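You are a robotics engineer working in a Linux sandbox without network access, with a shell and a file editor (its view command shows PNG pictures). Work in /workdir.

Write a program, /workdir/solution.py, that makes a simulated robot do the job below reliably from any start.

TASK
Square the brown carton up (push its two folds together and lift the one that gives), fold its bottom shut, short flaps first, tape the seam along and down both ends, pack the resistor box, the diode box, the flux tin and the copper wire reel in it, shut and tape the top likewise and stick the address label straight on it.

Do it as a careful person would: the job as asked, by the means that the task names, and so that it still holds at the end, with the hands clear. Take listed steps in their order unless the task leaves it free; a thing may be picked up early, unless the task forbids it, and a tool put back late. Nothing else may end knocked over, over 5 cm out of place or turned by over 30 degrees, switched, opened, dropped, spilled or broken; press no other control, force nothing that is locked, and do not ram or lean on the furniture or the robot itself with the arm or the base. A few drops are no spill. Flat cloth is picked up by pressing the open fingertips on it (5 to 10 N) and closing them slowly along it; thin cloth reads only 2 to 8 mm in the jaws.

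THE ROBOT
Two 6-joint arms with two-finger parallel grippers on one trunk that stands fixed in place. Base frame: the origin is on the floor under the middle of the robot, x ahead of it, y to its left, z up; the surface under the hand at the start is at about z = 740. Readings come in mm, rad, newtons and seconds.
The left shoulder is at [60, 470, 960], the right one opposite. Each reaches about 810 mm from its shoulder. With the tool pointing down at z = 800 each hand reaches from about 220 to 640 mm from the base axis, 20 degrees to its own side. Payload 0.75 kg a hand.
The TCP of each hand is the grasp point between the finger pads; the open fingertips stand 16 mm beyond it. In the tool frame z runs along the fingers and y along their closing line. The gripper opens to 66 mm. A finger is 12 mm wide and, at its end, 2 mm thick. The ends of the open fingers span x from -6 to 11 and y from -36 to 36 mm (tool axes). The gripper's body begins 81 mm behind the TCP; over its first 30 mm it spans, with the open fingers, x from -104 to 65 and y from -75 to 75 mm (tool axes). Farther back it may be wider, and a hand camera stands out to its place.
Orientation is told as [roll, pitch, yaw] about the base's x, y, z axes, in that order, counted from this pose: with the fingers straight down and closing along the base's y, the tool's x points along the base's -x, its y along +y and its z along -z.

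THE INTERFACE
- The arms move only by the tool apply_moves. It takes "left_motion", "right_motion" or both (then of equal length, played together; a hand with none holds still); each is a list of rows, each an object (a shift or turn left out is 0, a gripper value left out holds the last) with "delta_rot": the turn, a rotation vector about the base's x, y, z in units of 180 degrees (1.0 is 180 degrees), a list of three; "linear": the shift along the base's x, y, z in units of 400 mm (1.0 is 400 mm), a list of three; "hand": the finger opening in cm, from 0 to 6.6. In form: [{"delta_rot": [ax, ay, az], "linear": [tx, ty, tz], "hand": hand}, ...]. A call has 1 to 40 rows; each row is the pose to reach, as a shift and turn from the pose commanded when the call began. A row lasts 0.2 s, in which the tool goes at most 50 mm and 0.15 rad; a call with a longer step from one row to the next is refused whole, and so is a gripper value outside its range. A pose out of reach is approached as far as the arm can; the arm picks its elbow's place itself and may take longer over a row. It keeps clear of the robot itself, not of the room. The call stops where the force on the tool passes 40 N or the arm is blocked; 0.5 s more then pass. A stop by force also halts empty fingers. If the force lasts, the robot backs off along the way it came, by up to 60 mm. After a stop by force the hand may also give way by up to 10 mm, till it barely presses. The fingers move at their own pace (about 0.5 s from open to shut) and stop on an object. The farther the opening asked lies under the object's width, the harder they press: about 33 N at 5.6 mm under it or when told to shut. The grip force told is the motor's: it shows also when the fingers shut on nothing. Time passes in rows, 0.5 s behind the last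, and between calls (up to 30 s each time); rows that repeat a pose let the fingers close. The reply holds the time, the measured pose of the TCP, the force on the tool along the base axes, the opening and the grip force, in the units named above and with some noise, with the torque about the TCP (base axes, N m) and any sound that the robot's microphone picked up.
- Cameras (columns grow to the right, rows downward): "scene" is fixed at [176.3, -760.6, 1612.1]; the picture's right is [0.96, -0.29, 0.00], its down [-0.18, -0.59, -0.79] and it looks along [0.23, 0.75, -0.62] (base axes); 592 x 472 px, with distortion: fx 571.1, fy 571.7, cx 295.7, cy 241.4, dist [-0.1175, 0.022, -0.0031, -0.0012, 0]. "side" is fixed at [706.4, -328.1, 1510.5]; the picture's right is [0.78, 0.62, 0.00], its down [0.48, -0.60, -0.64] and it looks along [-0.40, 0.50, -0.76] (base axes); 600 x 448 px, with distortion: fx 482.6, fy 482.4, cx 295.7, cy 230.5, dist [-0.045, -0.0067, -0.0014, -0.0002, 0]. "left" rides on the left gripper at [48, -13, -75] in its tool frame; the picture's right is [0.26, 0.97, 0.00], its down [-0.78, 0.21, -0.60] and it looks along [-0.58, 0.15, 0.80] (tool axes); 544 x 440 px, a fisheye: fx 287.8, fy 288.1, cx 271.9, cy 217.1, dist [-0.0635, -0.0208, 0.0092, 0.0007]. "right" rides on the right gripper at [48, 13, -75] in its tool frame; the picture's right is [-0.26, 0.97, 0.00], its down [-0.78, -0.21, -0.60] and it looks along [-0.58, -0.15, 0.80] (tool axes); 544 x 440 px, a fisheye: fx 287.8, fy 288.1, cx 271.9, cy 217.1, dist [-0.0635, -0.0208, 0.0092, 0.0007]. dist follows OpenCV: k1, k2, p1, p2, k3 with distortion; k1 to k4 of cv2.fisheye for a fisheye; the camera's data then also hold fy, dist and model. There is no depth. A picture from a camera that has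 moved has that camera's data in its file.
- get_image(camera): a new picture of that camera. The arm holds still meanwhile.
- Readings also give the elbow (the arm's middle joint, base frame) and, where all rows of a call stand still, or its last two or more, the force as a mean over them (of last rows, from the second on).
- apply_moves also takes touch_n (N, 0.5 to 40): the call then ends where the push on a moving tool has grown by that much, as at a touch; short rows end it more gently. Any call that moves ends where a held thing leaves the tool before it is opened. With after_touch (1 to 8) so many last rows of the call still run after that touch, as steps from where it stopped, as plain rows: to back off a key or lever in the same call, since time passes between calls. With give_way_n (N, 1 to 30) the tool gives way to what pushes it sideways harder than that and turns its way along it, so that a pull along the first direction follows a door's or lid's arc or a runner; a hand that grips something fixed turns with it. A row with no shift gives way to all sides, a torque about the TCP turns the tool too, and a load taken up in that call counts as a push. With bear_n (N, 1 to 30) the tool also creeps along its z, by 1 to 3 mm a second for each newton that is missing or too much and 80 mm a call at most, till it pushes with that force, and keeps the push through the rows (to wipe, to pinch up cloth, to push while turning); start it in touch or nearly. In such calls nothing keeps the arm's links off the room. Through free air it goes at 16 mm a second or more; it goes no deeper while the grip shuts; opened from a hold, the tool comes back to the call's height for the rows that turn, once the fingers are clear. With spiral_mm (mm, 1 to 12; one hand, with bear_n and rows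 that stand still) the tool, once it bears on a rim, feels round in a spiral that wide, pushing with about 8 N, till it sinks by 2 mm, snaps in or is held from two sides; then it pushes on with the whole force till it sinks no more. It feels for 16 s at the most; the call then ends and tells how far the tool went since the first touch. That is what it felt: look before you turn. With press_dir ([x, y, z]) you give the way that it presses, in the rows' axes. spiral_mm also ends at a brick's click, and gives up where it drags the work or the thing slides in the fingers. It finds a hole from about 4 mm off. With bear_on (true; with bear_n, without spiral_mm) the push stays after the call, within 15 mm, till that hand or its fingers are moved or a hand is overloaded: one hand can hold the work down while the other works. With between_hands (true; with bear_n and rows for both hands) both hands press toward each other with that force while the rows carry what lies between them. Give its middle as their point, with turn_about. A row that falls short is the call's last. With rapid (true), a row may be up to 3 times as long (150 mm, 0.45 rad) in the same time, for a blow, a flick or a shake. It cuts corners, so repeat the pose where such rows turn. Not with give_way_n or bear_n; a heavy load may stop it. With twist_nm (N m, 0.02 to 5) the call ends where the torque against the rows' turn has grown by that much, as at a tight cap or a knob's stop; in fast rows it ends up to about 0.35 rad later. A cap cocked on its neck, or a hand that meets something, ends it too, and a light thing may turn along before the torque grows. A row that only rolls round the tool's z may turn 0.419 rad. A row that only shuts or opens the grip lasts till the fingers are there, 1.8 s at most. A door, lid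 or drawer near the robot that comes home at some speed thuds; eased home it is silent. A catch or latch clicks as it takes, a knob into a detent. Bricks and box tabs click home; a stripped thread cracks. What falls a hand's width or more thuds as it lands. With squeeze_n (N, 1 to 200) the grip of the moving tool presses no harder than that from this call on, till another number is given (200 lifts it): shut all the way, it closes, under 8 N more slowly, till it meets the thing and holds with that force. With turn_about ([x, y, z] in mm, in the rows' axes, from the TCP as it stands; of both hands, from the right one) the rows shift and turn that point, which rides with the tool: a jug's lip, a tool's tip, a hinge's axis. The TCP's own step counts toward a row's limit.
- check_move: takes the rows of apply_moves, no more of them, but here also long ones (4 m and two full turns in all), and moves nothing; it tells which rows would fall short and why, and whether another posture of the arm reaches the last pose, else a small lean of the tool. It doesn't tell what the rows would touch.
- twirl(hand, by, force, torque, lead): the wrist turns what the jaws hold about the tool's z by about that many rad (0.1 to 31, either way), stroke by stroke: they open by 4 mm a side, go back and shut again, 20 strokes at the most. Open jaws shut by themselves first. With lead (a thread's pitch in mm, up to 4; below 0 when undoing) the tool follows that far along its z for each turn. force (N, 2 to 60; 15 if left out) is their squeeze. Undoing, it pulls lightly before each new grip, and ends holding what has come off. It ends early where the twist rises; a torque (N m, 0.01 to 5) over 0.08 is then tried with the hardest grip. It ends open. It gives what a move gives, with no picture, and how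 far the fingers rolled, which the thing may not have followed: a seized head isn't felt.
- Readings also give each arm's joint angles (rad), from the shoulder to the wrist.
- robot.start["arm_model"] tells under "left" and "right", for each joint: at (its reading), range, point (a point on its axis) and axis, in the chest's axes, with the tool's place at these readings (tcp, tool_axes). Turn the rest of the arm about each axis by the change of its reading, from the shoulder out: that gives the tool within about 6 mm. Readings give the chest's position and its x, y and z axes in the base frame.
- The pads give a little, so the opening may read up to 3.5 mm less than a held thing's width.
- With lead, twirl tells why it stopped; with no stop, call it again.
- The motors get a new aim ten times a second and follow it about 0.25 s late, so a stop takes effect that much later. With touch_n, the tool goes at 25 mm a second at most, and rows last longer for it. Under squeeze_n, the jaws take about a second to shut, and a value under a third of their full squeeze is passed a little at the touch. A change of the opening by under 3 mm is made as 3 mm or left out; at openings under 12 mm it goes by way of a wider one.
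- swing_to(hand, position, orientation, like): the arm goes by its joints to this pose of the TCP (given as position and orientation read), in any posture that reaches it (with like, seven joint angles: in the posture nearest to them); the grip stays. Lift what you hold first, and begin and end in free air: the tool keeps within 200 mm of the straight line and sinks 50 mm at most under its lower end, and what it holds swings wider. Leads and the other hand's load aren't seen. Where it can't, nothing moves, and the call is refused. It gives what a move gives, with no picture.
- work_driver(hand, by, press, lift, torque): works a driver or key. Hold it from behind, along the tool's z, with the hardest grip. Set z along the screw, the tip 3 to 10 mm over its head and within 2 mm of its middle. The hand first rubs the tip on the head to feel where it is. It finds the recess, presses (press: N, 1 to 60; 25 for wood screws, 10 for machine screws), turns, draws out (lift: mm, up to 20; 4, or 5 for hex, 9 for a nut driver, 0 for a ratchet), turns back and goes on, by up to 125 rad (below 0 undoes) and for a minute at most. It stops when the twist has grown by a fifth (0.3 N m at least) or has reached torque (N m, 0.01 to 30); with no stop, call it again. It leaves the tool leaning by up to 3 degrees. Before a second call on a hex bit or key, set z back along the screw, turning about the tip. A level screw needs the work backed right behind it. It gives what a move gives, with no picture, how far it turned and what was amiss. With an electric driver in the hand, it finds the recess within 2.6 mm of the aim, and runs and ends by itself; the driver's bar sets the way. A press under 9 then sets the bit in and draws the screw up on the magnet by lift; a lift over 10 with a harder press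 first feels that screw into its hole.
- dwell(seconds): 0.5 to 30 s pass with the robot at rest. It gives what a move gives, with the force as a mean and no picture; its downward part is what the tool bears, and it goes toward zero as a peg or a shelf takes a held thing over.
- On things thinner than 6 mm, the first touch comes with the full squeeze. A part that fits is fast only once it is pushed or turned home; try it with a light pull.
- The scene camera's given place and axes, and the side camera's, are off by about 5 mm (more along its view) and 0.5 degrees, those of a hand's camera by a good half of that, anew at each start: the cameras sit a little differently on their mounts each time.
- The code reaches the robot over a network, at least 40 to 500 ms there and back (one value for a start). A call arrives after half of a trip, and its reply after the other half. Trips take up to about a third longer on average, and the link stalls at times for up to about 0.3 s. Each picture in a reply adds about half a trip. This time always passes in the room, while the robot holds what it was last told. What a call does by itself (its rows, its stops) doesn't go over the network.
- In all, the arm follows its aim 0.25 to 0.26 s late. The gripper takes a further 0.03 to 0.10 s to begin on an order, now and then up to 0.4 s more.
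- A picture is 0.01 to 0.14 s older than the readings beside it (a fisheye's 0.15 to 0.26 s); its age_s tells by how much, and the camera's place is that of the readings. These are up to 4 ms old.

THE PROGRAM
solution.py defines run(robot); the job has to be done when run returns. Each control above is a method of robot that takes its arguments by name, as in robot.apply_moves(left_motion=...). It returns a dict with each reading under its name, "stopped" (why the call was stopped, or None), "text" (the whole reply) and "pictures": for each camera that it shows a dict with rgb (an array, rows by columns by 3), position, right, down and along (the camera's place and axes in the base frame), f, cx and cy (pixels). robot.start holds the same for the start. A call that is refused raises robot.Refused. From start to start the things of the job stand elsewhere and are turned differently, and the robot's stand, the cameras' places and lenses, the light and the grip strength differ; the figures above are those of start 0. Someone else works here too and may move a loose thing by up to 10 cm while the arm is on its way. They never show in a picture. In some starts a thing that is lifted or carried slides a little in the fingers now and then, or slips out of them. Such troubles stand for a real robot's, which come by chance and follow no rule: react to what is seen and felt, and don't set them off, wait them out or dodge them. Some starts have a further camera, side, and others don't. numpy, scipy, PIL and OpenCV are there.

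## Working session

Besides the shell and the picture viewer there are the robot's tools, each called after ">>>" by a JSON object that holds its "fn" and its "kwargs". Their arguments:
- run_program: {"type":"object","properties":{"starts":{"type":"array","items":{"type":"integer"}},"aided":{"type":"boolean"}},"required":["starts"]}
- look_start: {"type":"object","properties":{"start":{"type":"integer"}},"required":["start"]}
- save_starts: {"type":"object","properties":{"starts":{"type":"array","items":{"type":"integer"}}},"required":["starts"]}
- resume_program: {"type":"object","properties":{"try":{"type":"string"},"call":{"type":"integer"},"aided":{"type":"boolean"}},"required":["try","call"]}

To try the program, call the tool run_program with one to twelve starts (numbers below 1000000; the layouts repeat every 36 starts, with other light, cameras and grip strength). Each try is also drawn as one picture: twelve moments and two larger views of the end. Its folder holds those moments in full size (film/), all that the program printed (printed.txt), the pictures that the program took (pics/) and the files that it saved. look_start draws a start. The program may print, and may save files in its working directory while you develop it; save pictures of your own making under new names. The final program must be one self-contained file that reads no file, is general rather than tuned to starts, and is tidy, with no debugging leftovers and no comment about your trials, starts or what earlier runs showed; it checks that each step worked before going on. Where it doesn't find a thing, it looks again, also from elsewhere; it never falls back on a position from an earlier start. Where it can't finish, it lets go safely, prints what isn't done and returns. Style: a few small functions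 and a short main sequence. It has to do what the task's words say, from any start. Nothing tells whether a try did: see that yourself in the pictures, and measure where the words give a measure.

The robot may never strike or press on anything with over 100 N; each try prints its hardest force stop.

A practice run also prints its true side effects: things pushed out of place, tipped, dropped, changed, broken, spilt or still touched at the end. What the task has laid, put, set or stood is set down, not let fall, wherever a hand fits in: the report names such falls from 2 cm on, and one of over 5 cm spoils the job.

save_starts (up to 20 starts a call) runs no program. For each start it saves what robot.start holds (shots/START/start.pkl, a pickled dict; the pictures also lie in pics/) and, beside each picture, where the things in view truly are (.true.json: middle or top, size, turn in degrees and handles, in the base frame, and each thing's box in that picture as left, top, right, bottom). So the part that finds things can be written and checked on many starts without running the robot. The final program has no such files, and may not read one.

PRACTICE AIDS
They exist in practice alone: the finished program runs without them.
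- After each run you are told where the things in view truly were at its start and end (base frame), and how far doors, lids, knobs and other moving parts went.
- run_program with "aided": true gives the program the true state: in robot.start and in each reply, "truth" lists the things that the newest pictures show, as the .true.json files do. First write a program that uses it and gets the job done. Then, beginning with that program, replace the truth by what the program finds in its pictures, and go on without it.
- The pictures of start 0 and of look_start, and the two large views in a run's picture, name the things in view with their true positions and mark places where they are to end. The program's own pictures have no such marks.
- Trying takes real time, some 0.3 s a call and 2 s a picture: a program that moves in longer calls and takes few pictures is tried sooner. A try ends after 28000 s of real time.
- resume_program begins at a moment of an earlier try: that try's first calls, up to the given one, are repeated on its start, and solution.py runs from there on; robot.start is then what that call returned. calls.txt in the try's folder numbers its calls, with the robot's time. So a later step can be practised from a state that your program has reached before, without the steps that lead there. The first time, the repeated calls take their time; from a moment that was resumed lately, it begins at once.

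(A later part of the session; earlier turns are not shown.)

```bash
cd /workdir; cat src/p1_core.py
```

```text
"""Square up, pack, tape and label a carton with two arms and their hand cameras.

Lengths are in mm, forces in N, joint angles in rad and all other angles in degrees.
A pose is a pair (position of the TCP, rotation matrix of the tool) in the base frame.
"""
import contextlib
import itertools

import cv2
import numpy as np
from scipy.spatial.transform import Rotation

HANDS = LEFT, RIGHT = 'left', 'right'
X, Y, Z = np.eye(3)
TABLE = 740.0
DOWN = np.diag([-1.0, 1.0, -1.0])
TIP = np.array([0.0, 0.0, 16.0])
OPEN = 66


class Setback(Exception):
    """A move was stopped or a check failed; the step may be tried again."""


class Unfinished(Exception):
    """A step has failed for good."""


# ---------------------------------------------------------------- geometry

def vec(*values):
    return np.array(values, float)


def norm(v):
    return np.linalg.norm(v, axis=-1)


def sin(angle):
    return np.sin(np.radians(angle))


def cos(angle):
    return np.cos(np.radians(angle))


def turn(axis, angle):
    return cv2.Rodrigues(axis * np.radians(angle))[0]


def turn_between(a, b):
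    return Rotation.from_matrix(b @ a.T).as_rotvec()


def aim(heading, tilt, spin=0):
    """The tool leaning from straight down toward a heading, then spun about its fingers."""
    return turn(Z, heading) @ turn(Y, -tilt) @ DOWN @ turn(Z, spin)


def at(point, R, local=TIP):
    """The pose that puts a point of the tool, by default its tip, on a point of the room."""
    return vec(*point) - R @ local, R


def raised(pose, dz):
    """A pose, or each pose of a station, moved up."""
    if isinstance(pose, dict):
        return {hand: raised(one, dz) for hand, one in pose.items()}
    return pose[0] + dz * Z, pose[1]


def blend(a, b, t):
    return a[0] + (b[0] - a[0]) * t, cv2.Rodrigues(turn_between(a[1], b[1]) * t)[0] @ a[1]


def steps_between(a, b, mm, rad):
    return int(np.ceil(max(1, norm(b[0] - a[0]) / mm, norm(turn_between(a[1], b[1])) / rad)))


class Place:
    """The frame of a thing on the table: its middle, its heading and its shape values."""

    def __init__(self, p, yaw, **shape):
        self.p, self.yaw, self.R, self.shape = vec(*p), yaw, turn(Z, yaw), shape

    def point(self, x, y, z):
        return self.p + self.R @ (x, y, z)

    def pose(self, point, R, local=TIP):
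        return at(self.point(*point), self.R @ R, local)

    def local(self, point):
        return (point - self.p) @ self.R

    def shifted(self, x=0, y=0, z=0, **shape):
        return Place(self.point(x, y, z), self.yaw, **{**self.shape, **shape})


# ---------------------------------------------------------------- the arms' model

SIDE = {LEFT: 1, RIGHT: -1}
SHOULDER = {LEFT: vec(60, 470, 960), RIGHT: vec(60, -470, 960)}
UPPER_ARM, FOREARM, WRIST_TO_TCP = vec(60, 0, 300), 300.0, 199.7
LOW = vec(-3.054, -1.815, 0.035, -3.054, -1.833, -3.054)
HIGH = vec(3.054, 1.222, 3.107, 3.054, 2.199, 3.054)
# How far each joint sags per N m of weight, and how far friction makes it trail.
SAG = vec(0, 3.6, 1.5, 12, 8, 0) / 1000
TRAIL, TRAIL_PER_NM = vec(2.4, 5, 5, 3, 3.5, 2) / 1000, vec(0, 2, 1.3, 0, 0, 0) / 1000
STIFFNESS = vec(130, 260, 260, 60, 60, 30)
# Balls (x, y, z, radius) that cover the gripper's body and cameras, in the tool frame.
BODY = np.array([(-8, y, -91, 22) for y in (-60, -30, 0, 30, 60)]
                + [(x, y, -91, 16) for x in (-25, 12) for y in (-62, 62)]
                + [(55, 0, -85, 24), (30, 0, -95, 20), (-95, 0, -118, 32), (-55, 0, -118, 18),
                   (0, 0, -130, 35), (0, 0, -165, 35)], float)
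FINGER = np.array([(3, 1, 12, 5), (3, 2, -5, 9), (0, 5, -28, 15), (0, 4, -55, 24)], float)


def chain(hand, q):
    """Joint axes, points on them, and the pose, for joint angles q."""
    deg = np.degrees(q) * vec(-SIDE[hand], 1, 1, -SIDE[hand], 1, -SIDE[hand])
    frames = list(itertools.accumulate(map(turn, (Z, Y, Y, Z, Y, Z), deg), np.matmul))
    axes = [F[:, 1] if k in (1, 2, 4) else -SIDE[hand] * F[:, 2] for k, F in enumerate(frames)]
    elbow = SHOULDER[hand] + frames[1] @ UPPER_ARM
    wrist = elbow + frames[2][:, 2] * FOREARM
    points = [SHOULDER[hand]] * 2 + [elbow] + [wrist] * 3
    return np.array(axes), np.array(points), wrist + frames[5][:, 2] * WRIST_TO_TCP, frames[5]


def forward(hand, q):
    return chain(hand, q)[2:]


def inverse(hand, pose, bend=1):
    """Joint angles for a pose, with the wrist bent the way that the sign of bend tells."""
    w = pose[0] - pose[1][:, 2] * WRIST_TO_TCP - SHOULDER[hand]
    heading, out, upper = np.arctan2(w[1], w[0]), norm(w[:2]), norm(UPPER_ARM)
    inner = (upper ** 2 + w @ w - FOREARM ** 2) / (2 * upper * norm(w))
    lean = np.arctan2(out, w[2]) - np.arccos(min(inner, 1))
    q2 = lean - np.arctan2(UPPER_ARM[0], UPPER_ARM[2])
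    q3 = (np.arctan2(out - upper * np.sin(lean), w[2] - upper * np.cos(lean)) - q2) % (2 * np.pi)
    M = (turn(Z, np.degrees(heading)) @ turn(Y, np.degrees(q2 + q3))).T @ pose[1]
    b, s = np.copysign(1, bend), -SIDE[hand]
    return vec(s * heading, q2, q3, s * np.arctan2(b * M[1, 2], b * M[0, 2]),
               b * np.arccos(np.clip(M[2, 2], -1, 1)), s * np.arctan2(b * M[2, 1], -b * M[2, 0]))


def leeway(q):
    """How far joint angles are from their limits, a straight elbow and a straight wrist."""
    return min((q - LOW).min(), (HIGH - q).min(), q[2] - 0.3, abs(q[4]) - 0.15)


def weight_torques(hand, q):
    axes, points, _, R = chain(hand, q)
    elbow, wrist = points[2:4]
    masses = ((0.8, 0.3 * points[0] + 0.7 * elbow, 1), (0.7, (elbow + wrist) / 2, 2),
              (0.8, wrist + R @ (-8, 0, 91), 4))
    return sum(-9.81e-3 * kg * np.cross(axes, centre - points)[:, 2] * (np.arange(6) <= last)
               for kg, centre, last in masses)


def hand_balls(pose, width=OPEN):
    finger = FINGER + (0, width / 2, 0, 0)
    balls = np.vstack([BODY, finger, finger * (1, -1, 1, 1)])
    return np.c_[pose[0] + balls[:, :3] @ pose[1].T, balls[:, 3]]


def arm_balls(hand, q):
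    axes, points, p, R = chain(hand, q)
    upper = points[2] - points[0]
    corner = points[0] + 0.96 * upper - 0.19 * np.cross(axes[1], upper)
    links = np.vstack([np.linspace(points[3], points[2], 7), corner, (corner + points[0]) / 2])
    return np.vstack([hand_balls((p, R)), np.c_[links, np.full(len(links), 40)]])


# ---------------------------------------------------------------- free paths

# Blocks (middle, axes, half sizes) to travel clear of: all that lies on the table or on the
# robot's plate, the wall on the left, the leaning cards, the robot's rear frame and bases.
ROOM = [(vec(400, 0, 700), np.eye(3), vec(900, 900, 135)),
        (vec(0, 740, 900), np.eye(3), vec(900, 100, 900)),
        (vec(760, 0, 800), turn(Y, 20), vec(100, 900, 280)),
        (vec(-215, 0, 900), np.eye(3), vec(100, 300, 900))]
REST = {LEFT: at((330, 430, 1080), aim(-30, 15)), RIGHT: at((300, -170, 1020), aim(50, 30))}
BASES = [(p - 55 * Z, np.eye(3), vec(70, 70, 90)) for p in SHOULDER.values()]


def clearance(balls, blocks):
    return min(((norm(np.maximum(abs((balls[:, :3] - p) @ R) - half, 0)) - balls[:, 3]).min()
                for p, R, half in blocks), default=np.inf)


def joint_path(knots, step):
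    return np.vstack([np.linspace(a, b, int(abs(b - a).max() / step) + 2)[1:]
                      for a, b in zip(knots, knots[1:])])


def route(room, start, goal):
    """Knots in joint space from start to goal, bent where room(q) tells of too little clearance."""
    def cost(knots):
        return sum(max(0, min(25, *(r - 3 + 40 * abs(q - e).max() for e, r in ends)) - room(q)) ** 2
                   for q in joint_path(knots, 0.1))

    ends, rng = [(start, room(start)), (goal, room(goal))], np.random.default_rng(0)
    best = np.linspace(start, goal, 5)
    lowest = cost(best)
    for _ in range(300):
        if lowest < 10:
            break
        trial = best.copy()
        trial[1:4] += np.outer(rng.integers(0, 2, 3), rng.normal(0, rng.choice((0.05, 0.15, 0.3)), 6))
        price = cost(trial)
        if price < lowest:
            best, lowest = trial, price
    return best


# ---------------------------------------------------------------- moving the arms

class Arm:
    """One arm. Its goals are true poses; what it is told makes up for offsets, sag and friction."""

    def __init__(self, rig, hand):
        self.rig, self.hand = rig, hand
        self.offsets, self.mount = np.zeros(6), np.zeros(6)
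        self.heading, self.learned = np.zeros(6), np.zeros((2, 6))
        self.push, self.lever, self.weight = np.zeros(3), TIP, 0
        self.goal, self.q, self.told = self.pose(), self.joints(), self.reading()

    def read(self, name):
        return self.rig.last[f'{self.hand}_{name}']

    def reading(self):
        return vec(*self.read('position')), Rotation.from_euler('xyz', self.read('orientation')).as_matrix() @ DOWN

    def joints(self):
        return np.delete(self.read('joint angles'), 2)

    def width(self):
        return self.read('gripper_width')

    def pose(self):
        (p, R), q = self.reading(), self.joints()
        (p0, R0), (p1, R1) = forward(self.hand, q), forward(self.hand, q + self.offsets)
        return p + p1 - p0, R1 @ R0.T @ R

    def tip(self, local=TIP):
        p, R = self.pose()
        return p + R @ local

    def error(self):
        """The way to the goal: mm, and rad as mm on a lever of 200."""
        p, R = self.pose()
        return np.r_[self.goal[0] - p, 200 * turn_between(R, self.goal[1])]

    def order(self, pose):
        """Take a pose as the goal and work out what the motors have to be told for it."""
        q = inverse(self.hand, pose, self.q[4])
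        self.heading = np.clip(self.heading + (q - self.q) / 0.004, -1, 1)
        self.learned *= np.exp(-abs(q - self.q).max())
        self.q, self.goal, load = q, pose, weight_torques(self.hand, q)
        axes, points, p, R = chain(self.hand, q)
        work = (np.cross(axes, p + R @ self.lever - points) @ self.push
                + np.cross(axes, p + R @ TIP - points)[:, 2] * self.weight)
        lead = (work / 1000 / STIFFNESS - SAG * load + self.heading * (TRAIL + TRAIL_PER_NM * abs(load))
                + (self.learned[0] * (1 - self.heading) + self.learned[1] * (1 + self.heading)) / 2)
        p1, R1 = forward(self.hand, q - self.offsets + lead)
        return pose[0] + p1 - p, R1 @ R.T @ pose[1]

    def learn(self):
        """Move the edges of each joint's friction band by the error that is left."""
        axes, points, p, _ = chain(self.hand, self.q)
        J = np.vstack([np.cross(axes, p - points).T, 200 * axes.T])
        miss = J.T @ np.linalg.solve(J @ J.T + 400 * np.eye(6), self.error())
        for j in np.flatnonzero(abs(miss) > 0.0015):
            edge, before = int(miss[j] > 0), self.heading[j]
            self.heading[j] = np.sign(miss[j])
            if before * self.heading[j] > 0.5:
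                self.learned[edge, j] += miss[j]
            else:
                self.learned[edge, j] += miss[j] / 2
                self.learned[1 - edge, j] += miss[j] * abs(before)
        self.learned = np.clip(self.learned, -0.04, 0.04)

    def swing(self, pose, bend):
        """Go by the joints, which also makes the commanded pose known."""
        self.q, self.heading = inverse(self.hand, pose, bend), np.zeros(6)
        p, R = self.order(pose)
        self.rig.call('swing_to', hand=self.hand, position=list(p), like=list(np.insert(self.q, 2, 0)),
                      orientation=list(Rotation.from_matrix(R @ DOWN).as_euler('xyz')))
        self.told = p, R

    def anchor(self):
        """Stop pushing and take the place where the hand stands as its goal."""
        self.push = np.zeros(3)
        try:
            self.swing(self.pose(), self.joints()[4])
        except Setback:
            self.told = self.reading()

    def go(self, *poses, push=None, exact=False, **options):
        if push is not None:
            self.push = vec(*push)
        self.rig.move({self.hand: poses}, **options)
        if exact:
            self.rig.settle(self.hand)

    def shift(self, x=0, y=0, z=0, **options):
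        self.go((self.goal[0] + (x, y, z), self.goal[1]), **options)

    def grip(self, width, hold=2):
        self.go(self.goal, width=width, hold=hold)

    def gauge(self):
        """A function of joint angles: the clearance from the room, the carton, the other arm and the limits."""
        other, = (arm_balls(arm.hand, arm.q) for arm in self.rig.arms.values() if arm is not self)
        blocks = ROOM + self.rig.blocks

        def room(q):
            balls = arm_balls(self.hand, q)
            apart = norm(balls[:, None, :3] - other[:, :3]) - balls[:, None, 3] - other[:, 3]
            return min(clearance(balls, blocks), clearance(balls[:-2], BASES), apart.min(), 15 + 200 * leeway(q))
        return room

    def travel(self, pose, width=None):
        """Go through free air."""
        self.push = np.zeros(3)
        goal = inverse(self.hand, pose, self.q[4])
        if abs(goal - self.q).max() > 0.001 or width and abs(width - self.width()) > 3:
            path = joint_path(route(self.gauge(), self.q, goal), 0.13)
            self.go(*[forward(self.hand, q) for q in path], width=width, mm=46, rad=0.14)


class Rig:
    """Both arms, the newest readings and what is known of the things on the table."""

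    def __init__(self, robot):
        self.robot, self.last = robot, dict(robot.start)
        self.arms = {hand: Arm(self, hand) for hand in HANDS}
        self.left, self.right = self.arms.values()
        self.carton = self.seen = self.survey = self.label = self.taken = None
        self.gun = self.gun_home = self.grip = None
        self.blind, self.known, self.holding, self.sounds = {}, {}, set(), ''

    @property
    def blocks(self):
        return [block_of(self.carton)] if self.carton else []

    def call(self, name, **arguments):
        try:
            self.last.update(getattr(self.robot, name)(**arguments))
        except self.robot.Refused as refusal:
            raise Setback(f'{name} was refused: {refusal}') from None
        self.sounds += ''.join(line for line in self.last['text'].split('\n') if 'heard' in line)

    def wait(self, seconds):
        self.call('dwell', seconds=seconds)

    def move(self, paths, width=None, mm=30, rad=0.11, hold=0):
        """Lead hands through their lists of poses together, at mm and rad a row."""
        arms = [self.arms[hand] for hand in paths]
        rows = [[arm.told for arm in arms]]
        for goals in zip(*paths.values()):
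            legs = [(arm.goal, goal) for arm, goal in zip(arms, goals)]
            count = max(steps_between(*leg, mm, rad) for leg in legs)
            for i in range(1, count + 1):
                jumps = list(zip(rows[-1], [arm.order(blend(*leg, i / count)) for arm, leg in zip(arms, legs)]))
                parts = max(steps_between(*jump, 48, 0.145) for jump in jumps)
                rows += [[blend(*jump, k / parts) for jump in jumps] for k in range(1, parts + 1)]
        rows = rows[1:] + rows[-1:] * hold
        for i in range(0, len(rows), 40):
            self.send(arms, rows[i:i + 40], width if isinstance(width, dict) else dict.fromkeys(paths, width))

    def send(self, arms, rows, widths):
        motions = {}
        for arm, poses in zip(arms, zip(*rows)):
            jaws = {} if widths[arm.hand] is None else {'hand': widths[arm.hand] / 10}
            motions[f'{arm.hand}_motion'] = [
                dict(linear=list((p - arm.told[0]) / 400), **jaws,
                     delta_rot=list(turn_between(arm.told[1], R) / np.pi)) for p, R in poses]
            arm.told = poses[-1]
        try:
            self.call('apply_moves', **motions)
            if self.last['stopped'] or 'out of reach' in self.last['text']:
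                raise Setback(self.last['stopped'] or 'a pose was out of reach')
        except Setback:
            for arm in self.arms.values():
                arm.anchor()
            raise

    def go(self, *stations, exact=False, **options):
        """Move one hand or both through stations, each given as {hand: pose}."""
        self.move({hand: [station[hand] for station in stations] for hand in stations[0]}, **options)
        if exact:
            self.settle(*stations[0])

    def travel(self, station, width=None):
        """Bring the hands of a station to their poses, and any other free hand to its rest."""
        for hand in sorted(set(HANDS) - self.holding, key=lambda hand: (hand in station, hand)):
            self.arms[hand].travel(station.get(hand, REST[hand]), width if hand in station else None)

    def settle(self, *hands):
        """Work off what friction has left of the way, in free air."""
        for _ in range(4):
            errors = {hand: self.arms[hand].error() for hand in hands}
            off = [hand for hand, e in errors.items() if norm(e[:3]) > 1.5 or norm(e[3:]) > 2.4]
            if not off:
                return
            for hand in off:
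                self.arms[hand].learn()
            self.move({hand: [self.arms[hand].goal] for hand in off}, hold=1)
```

```bash
cd /workdir; cat src/p2_camera.py src/p3_find.py src/p3b_fit.py
```

```text
# ---------------------------------------------------------------- the hand cameras

class View:
    """A picture of a hand's camera, with the place that it was truly taken from."""

    def __init__(self, hand, q, picture):
        self.hand, self.q, self.rgb = hand, q, picture['rgb']
        self.focal, self.centre = vec(picture['f'], picture['fy']), vec(picture['cx'], picture['cy'])
        self.lens = vec(*picture['dist'])
        axes = Rotation.from_matrix(np.transpose([picture[k] for k in ('right', 'down', 'along')]))
        p, R = forward(hand, q)
        self.on_tool = R.T @ (picture['position'] - p), R.T @ axes.as_matrix()

    def correct(self, offsets, mount):
        p, R = forward(self.hand, self.q + offsets)
        self.p = p + R @ (self.on_tool[0] + mount[:3])
        self.R = R @ cv2.Rodrigues(mount[3:])[0] @ self.on_tool[1]
        return self

    def pixels(self, points):
        c = (points - self.p) @ self.R
        out = np.hypot(c[..., 0], c[..., 1]) + 1e-9
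        angle = np.minimum(np.arctan2(out, c[..., 2]), 1.4)
        bent = angle * np.polyval([*self.lens[::-1], 1], angle * angle)
        return c[..., :2] * (bent / out)[..., None] * self.focal + self.centre

    def rays(self, pixels):
        """Unit directions in the camera's axes."""
        flat = cv2.fisheye.undistortPoints(((pixels - self.centre) / self.focal)[None], np.eye(3), self.lens)[0]
        rays = np.c_[flat, np.ones(len(flat))]
        return rays / norm(rays)[:, None]


def photograph(arm):
    arm.rig.wait(0.5)
    arm.rig.call('get_image', camera=arm.hand)
    return View(arm.hand, arm.joints(), arm.rig.last['pictures'][arm.hand]).correct(arm.offsets, arm.mount)


def features(view):
    grey = cv2.cvtColor(view.rgb, cv2.COLOR_RGB2GRAY)
    keys, looks = cv2.SIFT_create(contrastThreshold=0.012).detectAndCompute(grey, None)
    uv, size = np.array([k.pt for k in keys]) - 0.25, np.array([k.size for k in keys])
    u, v = uv.round().astype(int).T
    good = (cv2.blur(grey, (5, 5))[v, u] > 0.3 * np.percentile(grey, 80)) & (size < 14)
    good &= norm(uv - view.centre) < 262
    return uv[good], np.sqrt(looks / looks.sum(1, keepdims=True))[good], size[good]


def matches(views):
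    """For each spot seen in two views: the views' numbers, its two rays and its weight."""
    found, rows = [features(view) for view in views], []
    for (i, (uv_i, looks_i, size_i)), (j, (uv_j, looks_j, size_j)) in itertools.combinations(enumerate(found), 2):
        unlike = 1 - looks_i @ looks_j.T
        best, (first, second) = unlike.argmin(1), np.sort(unlike, 1)[:, :2].T
        good = (unlike.argmin(0)[best] == np.arange(len(best))) & (first < 0.6 * second)
        a = np.flatnonzero(good & (norm(uv_i - uv_j[best]) > 4))
        if len(a):
            weight = 1 / (1 + len(a) / 60) / (1 + (size_i[a] ** 2 + size_j[best[a]] ** 2) / 64)
            rows.append((np.full(len(a), i), np.full(len(a), j), views[i].rays(uv_i[a]),
                         views[j].rays(uv_j[best[a]]), weight))
    return [np.concatenate(column) for column in zip(*rows)]


# How far off an arm's joints and its camera's place and axes are expected to be.
ERROR_SCALE = np.r_[np.radians([1.2, 1.2, 1.2, 3, 2, 4]), [2.5] * 3, [0.004] * 3]


def fit_errors(views):
    """The errors of both arms that make the rays to each spot meet, and the share that do."""
    i, j, ray_i, ray_j, weight = matches(views)

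    def misses(x):
        errors = dict(zip(HANDS, x.reshape(2, 12) * ERROR_SCALE))
        for view in views:
            view.correct(*np.split(errors[view.hand], 2))
        p, R = np.array([view.p for view in views]), np.array([view.R for view in views])
        a, b, base = np.einsum('nij,nj->ni', R[i], ray_i), np.einsum('nij,nj->ni', R[j], ray_j), p[j] - p[i]
        across, level = np.cross(base, a), (a * b).sum(1)
        depth = (base * (a - level[:, None] * b)).sum(1) / (1 - level ** 2 + 1e-9)
        return (across * b).sum(1) / np.hypot(norm(across), norm(np.cross(base, b))), depth

    x = np.zeros(24)
    for scale in np.r_[np.geomspace(0.06, 0.002, 10), [0.002] * 3]:
        miss, depth = misses(x)
        J = np.transpose([misses(x + 1e-3 * step)[0] - miss for step in np.eye(24)]) / 1e-3
        w = weight * (depth > 60) * (depth < 1200) * (scale / (scale ** 2 + miss ** 2)) ** 2
        x -= np.linalg.solve(J.T @ (J * w[:, None]) + np.eye(24), J.T @ (w * miss) + x)
    return x.reshape(2, 12) * ERROR_SCALE, (abs(misses(x)[0]) < 0.003).mean()


# Tool poses (x, y, z, heading, tilt, spin) that show the table in many postures of each arm.
CALIBRATION = {
    RIGHT: [(300, -60, 1020, 20, 5, 0), (440, -60, 900, 0, -10, -15), (260, 100, 910, 0, 30, -70),
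            (380, -30, 970, 40, 50, -90), (460, -120, 1030, 105, 65, 105), (250, 150, 920, 85, 50, 65),
            (320, -160, 980, 65, 70, 105), (280, 40, 920, 0, 70, 110), (280, -180, 910, 25, 50, 20)],
    LEFT: [(330, 420, 1050, 0, 0, 0), (330, 220, 1050, -20, 5, 0), (520, 430, 990, -130, 35, -105),
           (460, 40, 910, -80, 25, 55), (250, 50, 910, 10, 50, -95), (390, 160, 910, -25, 55, -100),
           (320, 40, 1040, 35, 55, 100), (410, 250, 920, -45, 55, 100), (330, 440, 1010, -50, 55, 100),
           (260, 110, 940, -75, 40, -35), (280, 460, 1130, -15, 45, 110)]}


# ---------------------------------------------------------------- the shapes of the things

GOODS = {'resistor box': (84, 50, 30), 'diode box': (66, 44, 28), 'flux tin': (51, 51, 26),
         'copper wire reel': (52, 52, 32)}
# For each flap: the outward normal of its wall, and how far out and up its hinge is.
HINGES = {'near': (-X, 110, 47), 'far': (X, 110, 47), 'right': (-Y, 75, 51), 'left': (Y, 75, 51)}
# How the standing carton is turned in each of its other ways to lie.
LIES = {'standing': np.eye(3), 'on end': turn(Y, -90), 'lying': turn(Y, -90) @ turn(Z, -90)}


def carton_at(p, yaw, **shape):
    """The flaps' angles are those at its upper end; closed tells of the other end."""
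    return Place(p, yaw, **{'lie': 'standing', 'shear': 90, 'closed': False, **dict.fromkeys(HINGES, 0), **shape})


def beside(box, hand):
    """The frame of a square carton that shares the long wall on this side with a sheared one."""
    shear = box.shape['shear']
    return box.shifted(SIDE[hand] * 75 * cos(shear), SIDE[hand] * 75 * (sin(shear) - 1))


def carton_plates(shape):
    """The four corners of each wall and flap, in the carton's frame."""
    across, plates = vec(cos(shape['shear']), sin(shape['shear']), 0), []
    for flap, (outward, reach, height) in HINGES.items():
        if outward[0]:
            middle, half, normal = outward * reach, across * 75, np.cross(across, Z) * outward[0]
        else:
            middle, half, normal = across * reach * outward[1], X * 110, outward
        middle = middle + 2 * normal
        plates.append([middle + a * half + b * height * Z for a, b in SQUARE])
        for end, angle in ((1, shape[flap]), (-1, 90 * shape['closed'])):
            length = 38 * (end * Z * cos(angle) - normal * sin(angle))
            plates.append([middle + end * height * Z + length + a * half * 0.98 + b * length for a, b in SQUARE])
    return np.array(plates) @ LIES[shape['lie']].T


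SQUARE = np.array([(-1, -1), (1, -1), (1, 1), (-1, 1)])


def block_of(thing):
    if 'size' in thing.shape:
        return thing.p, thing.R, vec(*thing.shape['size']) / 2
    corners = carton_plates(thing.shape).reshape(-1, 3)
    return thing.point(*(corners.max(0) + corners.min(0)) / 2), thing.R, np.ptp(corners, axis=0) / 2 + 2


def outline(good, margin):
    """Points round a good's footprint."""
    length, width, _ = good.shape['size']
    angles = np.arange(0, 360, 15)
    ring = np.c_[cos(angles), sin(angles), 0 * angles]
    if length > width:
        ring /= abs(ring).max(1, keepdims=True)
    return good.p + ring * (length / 2 + margin, width / 2 + margin, 0) @ good.R.T


def gun_axes(angle):
    """The gun's axes in the tool frame when it has swung by an angle in the jaws."""
    return turn(Y, angle) @ DOWN


def hanging(angle, slid=(0, 0, 0)):
    """The grip on the gun: the angle that it has swung by, and its roller in the tool frame."""
    return angle, gun_axes(angle) @ (vec(234, -34, 0) + slid)


def blind_spots(views):
    return None


def sample(image, pixels):
    """An image's values at pixels; 0 outside it."""
    flat = np.float32(pixels).reshape(-1, 2)
    rows = np.resize(flat, (len(flat) // 1000 + 1, 1000, 2))
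    values = cv2.remap(image, rows, None, cv2.INTER_LINEAR).reshape(-1, *image.shape[2:])
    return values[:len(flat)].reshape(pixels.shape[:-1] + image.shape[2:])


# Spots that the tape has to cover, in the shut carton's frame, each with the normal of its face.
SEAM = np.array([(114, 0, z, *X) for z in (13, 30, 45)] + [(x, 0, 55, *Z) for x in np.linspace(102, -102, 13)]
                + [(-114, 0, z, *-X) for z in (45, 30, 13)])


def tape_seen(box, views):
    """Whether each spot of the seam is more orange than the card to both sides of it."""
    points, normals = box.p + SEAM[:, :3] @ box.R.T, SEAM[:, 3:] @ box.R.T
    seen = np.zeros(len(SEAM), bool)
    for view in views:
        across = points[:, None] + np.outer((-45, -11, 11, 45), box.R[:, 1])
        red, _, blue = sample(np.float32(cv2.blur(view.rgb, (3, 3))), view.pixels(across)).T
        pale = (blue + 1) / (red + 1)
        facing = ((view.p - points) * normals).sum(1) > 0.2 * norm(view.p - points)
        seen |= facing & (pale[1:3].min(0) < 0.82 * pale[[0, 3]].min(0))
    return seen
```

```bash
cd /workdir; cat src/p3c_look.py; sed -n 1,400p src/p4_steps.py
```

```text
# ---------------------------------------------------------------- looking for things

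CAMERA, CLEAR_SIGHT = vec(48, 0, -75), turn(Y, -14) @ Z


def viewpoint(arm, point, distance, heading, tilt):
    """A free pose, near the one wished for, whose camera has the point clear of the fingers."""
    room = arm.gauge()

    def pose(way):
        return at(point, aim(heading + way[0], tilt + way[1]), CAMERA + (distance + way[2]) * CLEAR_SIGHT)

    ways = itertools.product((0, -15, 15, -30, 30), (0, -10, 10, 20), (0, 50))
    return pose(max(ways, key=lambda way: min(room(inverse(arm.hand, pose(way))), 35) - norm(way) / 8))


def looks(g, sights):
    """Pictures of the free hands from their sights, and then from elsewhere, as long as asked for."""
    for shift in (0, 30, -30):
        hands = [hand for hand in sights if hand not in g.holding]
        for hand in hands:
            point, distance, heading, tilt = sights[hand]
            pose = viewpoint(g.arms[hand], point, distance + abs(shift), heading + shift, tilt)
            g.arms[hand].travel(pose, OPEN)
        yield [photograph(g.arms[hand]) for hand in hands]


def first_found(name, fit, attempts):
    for views in attempts:
        place = fit(views)
        if place is not None:
            return place
    raise Setback(f'the {name} is not to be seen')


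def survey(g):
    """Looks at the right part of the table; the last one serves as long as nothing is touched."""
    if g.survey:
        yield g.survey
    for g.survey in looks(g, {LEFT: (vec(480, 130, TABLE), 430, -50, 10), RIGHT: (vec(410, -20, TABLE), 380, 45, 0)}):
        yield g.survey


def find_good(g, name, arm=None):
    close = [[photograph(arm)]] if arm else []
    g.known[name] = first_found(name, lambda views: fit_good(g, name, views), itertools.chain(close, survey(g)))
    return g.known[name]


def find_label(g):
    g.label = first_found('label', lambda views: fit_label(g, views), survey(g))
    return g.label


def find_gun(g):
    point = (g.gun.p if g.gun else vec(450, 560, 770)) - (45, 30, 0)
    g.gun = first_found('tape gun', lambda views: fit_gun(g, views), looks(g, {LEFT: (point, 330, 15, 5)}))
    return g.gun


def find_gun_in_hand(g):
    g.grip = fit_grip(g, photograph(g.left))
    return g.grip


def find_carton(g):
    """Refine the carton as it is expected, unless it was seen and not touched since."""
    if g.carton is None or g.carton is not g.seen:
        point = block_of(g.carton)[0] if g.carton else vec(450, 280, TABLE)
        flat = g.carton is None or g.carton.shape['shear'] < 10
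        sights = {LEFT: (point, 430, -75, 5 if flat else 25), RIGHT: (point, 450 if flat else 400, 60, 32)}
        g.carton = g.seen = first_found('carton', lambda views: fit_carton(g, views), looks(g, sights))
    return g.carton


def untaped(g):
    """The spots of the seam, from the far wall to the near one, that no picture shows tape on."""
    box, bare = find_carton(g), np.ones(len(SEAM), bool)
    sights = {LEFT: (box.point(90, 0, 40), 270, box.yaw - 150, 25), RIGHT: (box.point(-90, 0, 40), 330, 45, 35)}
    for views in itertools.islice(looks(g, sights), 2):
        bare &= ~tape_seen(box, views)
        if not bare.any():
            break
    return np.flatnonzero(bare)


# ---------------------------------------------------------------- steps that check themselves

def require(condition, complaint):
    if not condition:
        raise Setback(complaint)


def withdraw(g):
    """Put back the tape gun or a good if one is held, let go of all else and lift both hands clear."""
    for act in (put_gun_back, put_good_back, release, release):
        try:
            act(g)
        except Setback as why:
            print(f'while letting go: {why}')


def release(g):
    g.seen = g.survey = None
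    g.holding.clear()
    for arm in g.arms.values():
        arm.anchor()
        arm.weight = 0
        if arm.gauge()(arm.q) < 10:
            arm.grip(min(OPEN, arm.width() + 15))
            p, R = arm.goal
            arm.go((p - 35 * R[:, 2] + 5 * Z, R), (p - 50 * R[:, 2] + 60 * Z, R), mm=10)


def step(name, tries=3):
    """Make a function a step of the job, which is begun afresh after a setback."""
    def decorate(act):
        def attempt(g, *arguments):
            for _ in range(tries):
                try:
                    return act(g, *arguments)
                except Setback as why:
                    print(f'{name.format(*arguments)}: {why}')
                    withdraw(g)
            raise Unfinished(name.format(*arguments))
        return attempt
    return decorate


@step('calibrate the arms')
def calibrate(g):
    views = []
    for hand, poses in CALIBRATION.items():
        for pose in poses:
            g.travel({hand: (vec(*pose[:3]), aim(*pose[3:]))}, OPEN)
            views.append(photograph(g.arms[hand]))
        g.blind[hand] = blind_spots(views[-len(poses):])
    errors, share = fit_errors(views)
    require(share > 0.25, 'the pictures do not agree')
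    for arm, error in zip(g.arms.values(), errors):
        arm.offsets, arm.mount = np.split(error, 2)
        arm.anchor()


# ---------------------------------------------------------------- the goods

def grasp(good, heading, tilt):
    """The pose that takes a good from above, across its width, toward its far end."""
    length, width, height = good.shape['size']
    ahead = turn(Z, heading) @ ((length - width) / 3 + 5, 0, height / 2 - 14)
    return at(good.p + ahead, aim(heading, tilt))


def fixtures(g):
    """The label, with the space under it, and its feeder."""
    return [block_of(g.label.shifted(x, 0, -38, size=size)) for x, size in ((0, (114, 76, 76)), (26, (120, 118, 76)))]


def obstacles(g, name):
    return [block_of(g.known[other]) for other in g.known if other != name] + fixtures(g) + g.blocks


def best_grasp(hand, good, blocks):
    """The clearance and the heading and tilt of the grasp that has the most room."""
    length, width, _ = good.shape['size']

    def room(heading, tilt):
        pose = grasp(good, heading, tilt)
        reach = min(leeway(inverse(hand, raised(pose, dz))) for dz in (0, 110))
        return min(clearance(hand_balls(pose, min(OPEN, width + 18)), blocks), 12, 400 * reach - 24)

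    headings = good.yaw + np.arange(0, 360, 180 if length > width else 15)
    ways = [(room(*way), *way) for way in itertools.product(headings, (12, 20, 28, 36))]
    return max(ways, key=lambda way: way[0] - abs(way[2] - 20) / 8)


def slide(arm, start, end, force):
    """Press the fingertips on a thing and slide it over the table."""
    way = end[0] - start[0]
    arm.rig.travel({arm.hand: raised(start, 105)}, 20)
    arm.go(raised(start, 20), exact=True)
    arm.go(start, push=-force * Z, mm=5, hold=1)
    arm.go(end, push=force * (0.4 * way / max(norm(way), 20) - Z), mm=8, rad=0.04, hold=1)
    arm.shift(z=100, push=(0, 0, 0))


def draw_out(g, name):
    """Slide a good away from the label if the open fingers would brush that."""
    good, label = g.known[name], g.label
    if max(best_grasp(hand, good, fixtures(g))[0] for hand in HANDS) < 0:
        top = good.point(0, 0, good.shape['size'][2] / 2 - 2)
        hand, R = max(((hand, aim(label.yaw - 45 * SIDE[hand], 14)) for hand in HANDS),
                      key=lambda way: leeway(inverse(way[0], at(top, way[1]))))
        slide(g.arms[hand], at(top, R), at(top - 35 * label.R[:, 0], R), 6)
        g.survey = None
        find_good(g, name, g.arms[hand])


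def pick(g, arm, name):
    """Lift a good, after a last look from just above it."""
    for _ in range(3):
        before = g.known[name]
        _, heading, tilt = best_grasp(arm.hand, before, obstacles(g, name))
        g.travel({arm.hand: raised(grasp(before, heading, tilt), 110)}, OPEN)
        good = find_good(g, name, arm)
        swung = (good.yaw - before.yaw + 90) % 180 - 90
        if norm(good.p - before.p) < 15 and abs(swung) < 12:
            break
    else:
        raise Setback('it does not stay in its place')
    pose, width = grasp(good, heading + swung, tilt), good.shape['size'][1]
    g.survey = None
    arm.go(raised(pose, 40), width=min(OPEN, width + 18), exact=True)
    arm.go(pose, mm=12, exact=True)
    arm.grip(0)
    require(abs(arm.width() - width) < 6, 'it is not in the fingers')
    g.taken = arm, pose
    arm.go(raised(pose, 110))


def set_down(arm, pose, above):
    arm.travel(raised(pose, above))
    arm.go(raised(pose, 45), exact=True)
    arm.go(raised(pose, 1), mm=8, hold=1)
    arm.rig.taken = None
    arm.grip(min(OPEN, arm.width() + 11), hold=3)
    arm.go(raised(pose, 40), mm=10)
    arm.go(raised(pose, above))


def put_good_back(g):
    if g.taken:
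        (arm, pose), g.taken = g.taken, None
        if arm.width() > 20:
            arm.shift(z=max(1, 950 - arm.tip()[2]))
            set_down(arm, pose, 110)


def flat_spot(g):
    """Where the flat carton is opened: as far left as the tape gun leaves room for a finger."""
    return Place((368, min(g.gun.p[1] - 280, 288), 745), 0)


def in_the_way(g, points):
    """Whether any point lies under the flat carton, the finger at its right fold or the standing carton."""
    x, y = (points - flat_spot(g).point(0, -185, 0))[:, :2].T
    corner = 46 + 0.3 * abs(points[:, 0] - 342)
    return np.any(((y > -12) | (abs(x) < 22) & (y > -62) | (points[:, 1] > corner)) & (x < 185))


def is_awkward(g, name):
    """Whether a good is in the way, or hard to take for the left hand, which is to pack it."""
    good = g.known[name]
    return in_the_way(g, outline(good, 0)) or best_grasp(LEFT, good, fixtures(g))[0] < 0


def parking_spot(g, hand, good, others, corner):
    """The free spot farthest to the right where a hand can put a good and the left hand can take it."""
    spots = [Place(corner + (x, y, good.p[2]), yaw, **good.shape) for x in range(30, 330, 7)
             for y in range(30, 330, 7) for yaw in (-90, -60, -120, -30, 0)]
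    for spot in sorted(spots, key=lambda spot: norm(spot.p - good.p * (1, 0, 1) + 150 * Y) + abs(spot.yaw + 80) / 4):
        rim = np.vstack([outline(spot, 5), spot.p])
        if ((rim > corner).all() and not in_the_way(g, rim) and clearance(np.c_[rim, np.zeros(len(rim))], others) > 3
                and best_grasp(LEFT, spot, fixtures(g))[0] > 5 and best_grasp(hand, spot, others)[0] > 0):
            return spot


@step('move the {} out of the way')
def park(g, name, corner):
    """Returns False if there is no room for the good as yet."""
    find_good(g, name)
    draw_out(g, name)
    good, others = g.known[name], obstacles(g, name)
    hand = max(HANDS, key=lambda hand: min(best_grasp(hand, good, others)[0], 4))
    spot = parking_spot(g, hand, good, others, corner)
    if spot is None:
        return False
    if norm(spot.p - good.p) > 8 or is_awkward(g, name):
        pick(g, g.arms[hand], name)
        set_down(g.arms[hand], grasp(spot, *best_grasp(hand, spot, others)[1:]), 110)
        g.known[name] = spot
        require(norm(find_good(g, name, g.arms[hand]).p - spot.p) < 15, 'it is not where it was put')
    return True


def clear_table(g):
    """Park the goods that are in the way, and move the others closer together if they need the room."""
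    find_gun(g)
    find_carton(g)
    find_label(g)
    corner = np.min([find_good(g, name).p for name in GOODS], axis=0) * (1, 1, 0) - (40, 50, 0)
    for other in reversed(GOODS):
        waiting = [name for name in GOODS if is_awkward(g, name)]
        if all([park(g, name, corner) for name in waiting]):
            return
        park(g, other, corner)


# ---------------------------------------------------------------- squaring up

def drag(g, flat, goal):
    """Slide the flat carton under pressing fingertips, so far off its middle that it also turns."""
    def turn_left(y):
        lever, way = flat.R @ (0, y, 0), goal.point(0, y, 0) - flat.point(0, y, 0)
        return abs(goal.yaw - flat.yaw - np.cross(lever, way)[2] / 500)

    y = min(range(-140, 141, 10), key=turn_left)
    slide(g.left, flat.pose((0, y, 3), aim(0, 0)), goal.pose((0, y, 3), aim(0, 0)), 10)
    g.carton = goal.shifted(**flat.shape)


def lay_ready(g):
    for _ in range(5):
        flat, goal = find_carton(g), flat_spot(g)
        x, y, _ = goal.local(flat.p)
        if abs(x) < 14 and abs(y) < 8 and abs(flat.yaw) < 5:
            return flat
        drag(g, flat, goal)
    raise Setback('the flat carton does not slide into place')


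def fold_cage(floor, hand, y, z, tilt=30, heading=85, grip=9.5):
    """Fingertips a little apart: the rear one is on the table when the front one meets the fold's hinge."""
    if hand == LEFT:
        return floor.pose((0, y, z + 4), aim(-90, tilt - 2, -90), vec(3, -5, 16))
    return floor.pose((0, y, z + 9.5), aim(heading, tilt, 90), vec(3, grip, 16))


def cage_folds(g, floor):
    """Feel for the table beside both folds and close in on them. Returns each hand's own floor."""
    def cages(out, left, right):
        return {hand: fold_cage(floors[hand], hand, SIDE[hand] * (185 + out), up)
                for hand, up in zip(HANDS, (left, right))}

    def feel(axis):
        for hand, pose in cages(0, 0, 0).items():
            floors[hand] = floors[hand].shifted(*(g.arms[hand].tip() - pose[0] - pose[1] @ TIP) @ floor.R * axis)

    floors = dict.fromkeys(HANDS, floor)
    g.travel(cages(15, 105, 105))
    g.go(cages(12, 20, 20), width={LEFT: 5, RIGHT: 15}, exact=True)
    g.left.push = g.right.push = -4 * Z
    g.go(cages(10, -3, -8), mm=5, hold=1)
    feel(Z)
    g.left.push, g.right.push = floor.R @ (0, -7, -2), floor.R @ (0, 7, -4)
    g.go(cages(6, -1, -3), cages(-4, -1, -3), mm=4, hold=2)
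    feel(Y)
    return floors


def press_folds(g, floors, lift, shear, force, left_tilt=30):
    """Push the folds together along their diagonal, the right one lifted. Returns what is short of it."""
    diagonal = norm(vec(220 + 150 * cos(shear), 150 * sin(shear)))
    span = np.sqrt(diagonal ** 2 - lift ** 2)
    along = floors[LEFT].R @ (0, -span, lift) * force / diagonal
    g.left.push, g.right.push = along * (1, 1, 0), -along * (1, 1, 0.5)
    g.go({LEFT: fold_cage(floors[LEFT], LEFT, span - 185, 2 * (lift > 50), left_tilt),
          RIGHT: fold_cage(floors[RIGHT], RIGHT, -185, lift)}, mm=8, hold=1)
    return (g.right.error() - g.left.error())[:3] @ floors[LEFT].R[:, 1]


def pop(g, floors):
    """Lift the right fold and push till the carton gives and stands square."""
    for lift, shear, force in ((24, 2, 4), (24, 2, 10), (24, 2, 14), (24, 2, 19), (45, 18, 10)):
        require(press_folds(g, floors, lift, shear, force) > -13, 'a finger has slipped off its fold')
    require(press_folds(g, floors, 72, 29, 6) < 7, 'neither fold gives')
    for way in ((105, 47, 4, 30), (127, 62, 3, 30), (140, 75, 3, 38), (142, 87, 3, 47)):
        press_folds(g, floors, *way)


def overfold(g, floor):
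    """Lead the right fold over the top to the creases' stop and ease it back."""
    def arc(shear, up=0):
        return fold_cage(floor, RIGHT, -182 - 150 * cos(shear), 150 * sin(shear) - 13 + up,
                         np.interp(shear, (90, 135), (30, 46)), np.interp(shear, (90, 135), (85, 68)),
                         np.interp(shear, (110, 135), (9.5, 3)))

    g.right.go(arc(90), push=(0, 2, -10), hold=1)
    p, R = g.left.goal
    g.left.go((p + (0, 30, 30), R), (p + (0, 75, 200), R), push=(0, 0, 0))
    for shear in (100, 110, 120, 128, 135, 138):
        g.right.go(arc(shear), push=(0, 3, np.interp(shear, (100, 135), (-10, -4))), mm=8)
    g.right.go(*[arc(shear, up) for shear, up in ((125, 6), (110, 9), (100, 10), (90, 12), (82, 12))],
               push=(0, 0, 0), mm=6)
    g.right.shift(-10, -30, 40)


@step('square the carton up')
def square_up(g):
    flat = lay_ready(g)
    floors = cage_folds(g, flat.shifted(z=TABLE - flat.p[2]))
    pop(g, floors)
    g.carton = flat.shifted(3, -50, 74, shear=83)
    overfold(g, floors[RIGHT])
    require(find_carton(g).shape['shear'] > 72, 'it has sprung back')


def stand_up(g, grip, slant, goal, swivel):
    """Take the upper flap that points at the robot and stand the carton up by it, at the goal."""
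    box = g.carton
    jaws = turn(Z, slant) @ np.array([Y, Z, X]).T

    def pose(pitch, along, round_by, lift=15):
        middle = box.p + (goal.p - box.p) * along
        middle[2] = TABLE + lift + (box.p[2] - TABLE) * cos(pitch) + (goal.p[2] - TABLE) * sin(pitch)
        place = Place(middle, box.yaw + (goal.yaw + swivel - box.yaw) * round_by)
        return place.pose(turn(Y, pitch) @ (grip + 6 * (1 - along) * Z),
                          turn(Y, pitch) @ jaws @ turn(X, 15 * (1 - round_by)))

    p, R = pose(0, 0, 0, 0)
    before = p - 68 * turn(Z, box.yaw + slant) @ X, R
    g.travel({LEFT: raised(before, 45)}, 60)
    g.left.go(before, exact=True)
    g.left.go((p, R), mm=12, exact=True)
    g.left.grip(0)
    require(g.left.width() > 1, 'the flap is not in the fingers')
    g.left.go(*[pose(*way) for way in ((0, 0, 0), (20, 0.15, 0), (40, 0.4, 0.05), (60, 0.7, 0.25), (75, 0.9, 0.5),
                                       (85, 1, 0.75), (90, 1, 1))], mm=15, exact=True)
    g.left.go(pose(90, 1, 1, -2), mm=5, hold=1)
    g.carton = goal


# ---------------------------------------------------------------- folding the flaps

def on_flap(box, flap, angle, off, R, radius, aside=0):
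    """The tip at a radius from a flap's hinge and a distance off its outer face."""
    outward, reach, height = HINGES[flap]
    point = (outward * (reach - radius * sin(angle) + off * cos(angle)) + aside * abs(np.cross(Z, outward))
             + Z * (height + radius * cos(angle) + off * sin(angle)))
    return box.pose(point, R)


def fold(g, station, start, end, width):
    """Push flaps from one angle to another; station(angle, off) gives the hands' poses."""
    g.travel(raised(station(start, 45), 60), width)
    g.go(station(start, 45), station(start, 25), exact=True)
    g.go(*[station(angle, 5) for angle in np.linspace(start, end, 7)], mm=8, hold=10)
    g.go(station(end - 20, 10), station(70, 10), station(45, 10), mm=8)
    g.go(raised(station(30, 35), 50))


def expect(g, **flaps):
    g.carton = g.carton.shifted(**flaps)


def clamp(g):
    """Hold the standing carton by its right long flap."""
    pose = beside(g.carton, RIGHT).pose((-30, -77, 96), aim(0, 48))
    g.right.travel(raised(pose, 70), 50)
    g.right.go(raised(pose, 45), exact=True)
    g.right.go(pose, mm=12, exact=True)
    g.right.grip(0)
    require(g.right.width() > 1, 'the flap is not in the fingers')
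    g.holding.add(RIGHT)


def unclamp(g, arm):
    arm.grip(40)
    arm.shift(z=80)
    g.holding.discard(arm.hand)


def crease(g, flap):
    """Straddle a short flap and its wall and squeeze, so that the flap stays down."""
    box, end = g.carton, HINGES[flap][0][0]

    def pose(inward, z):
        return box.pose((end * (109.5 - inward), -22, 47 + z), aim(-90, 10))

    g.travel({LEFT: pose(12, 100)}, OPEN)
    g.left.go(pose(12, 55), exact=True)
    g.left.go(pose(8, 10), pose(3, -27), mm=10, hold=1)
    with contextlib.suppress(Setback):
        g.left.grip(10, hold=5)
    g.wait(5)
    g.left.go(pose(3, -27), width=OPEN, hold=3)
    g.left.go(pose(8, 0), pose(10, 25), mm=5)
    g.left.go(pose(10, 100))
    expect(g, **{flap: 94})


@step('stand the carton on its top flaps')
def stand_on_top(g):
    find_carton(g)
```

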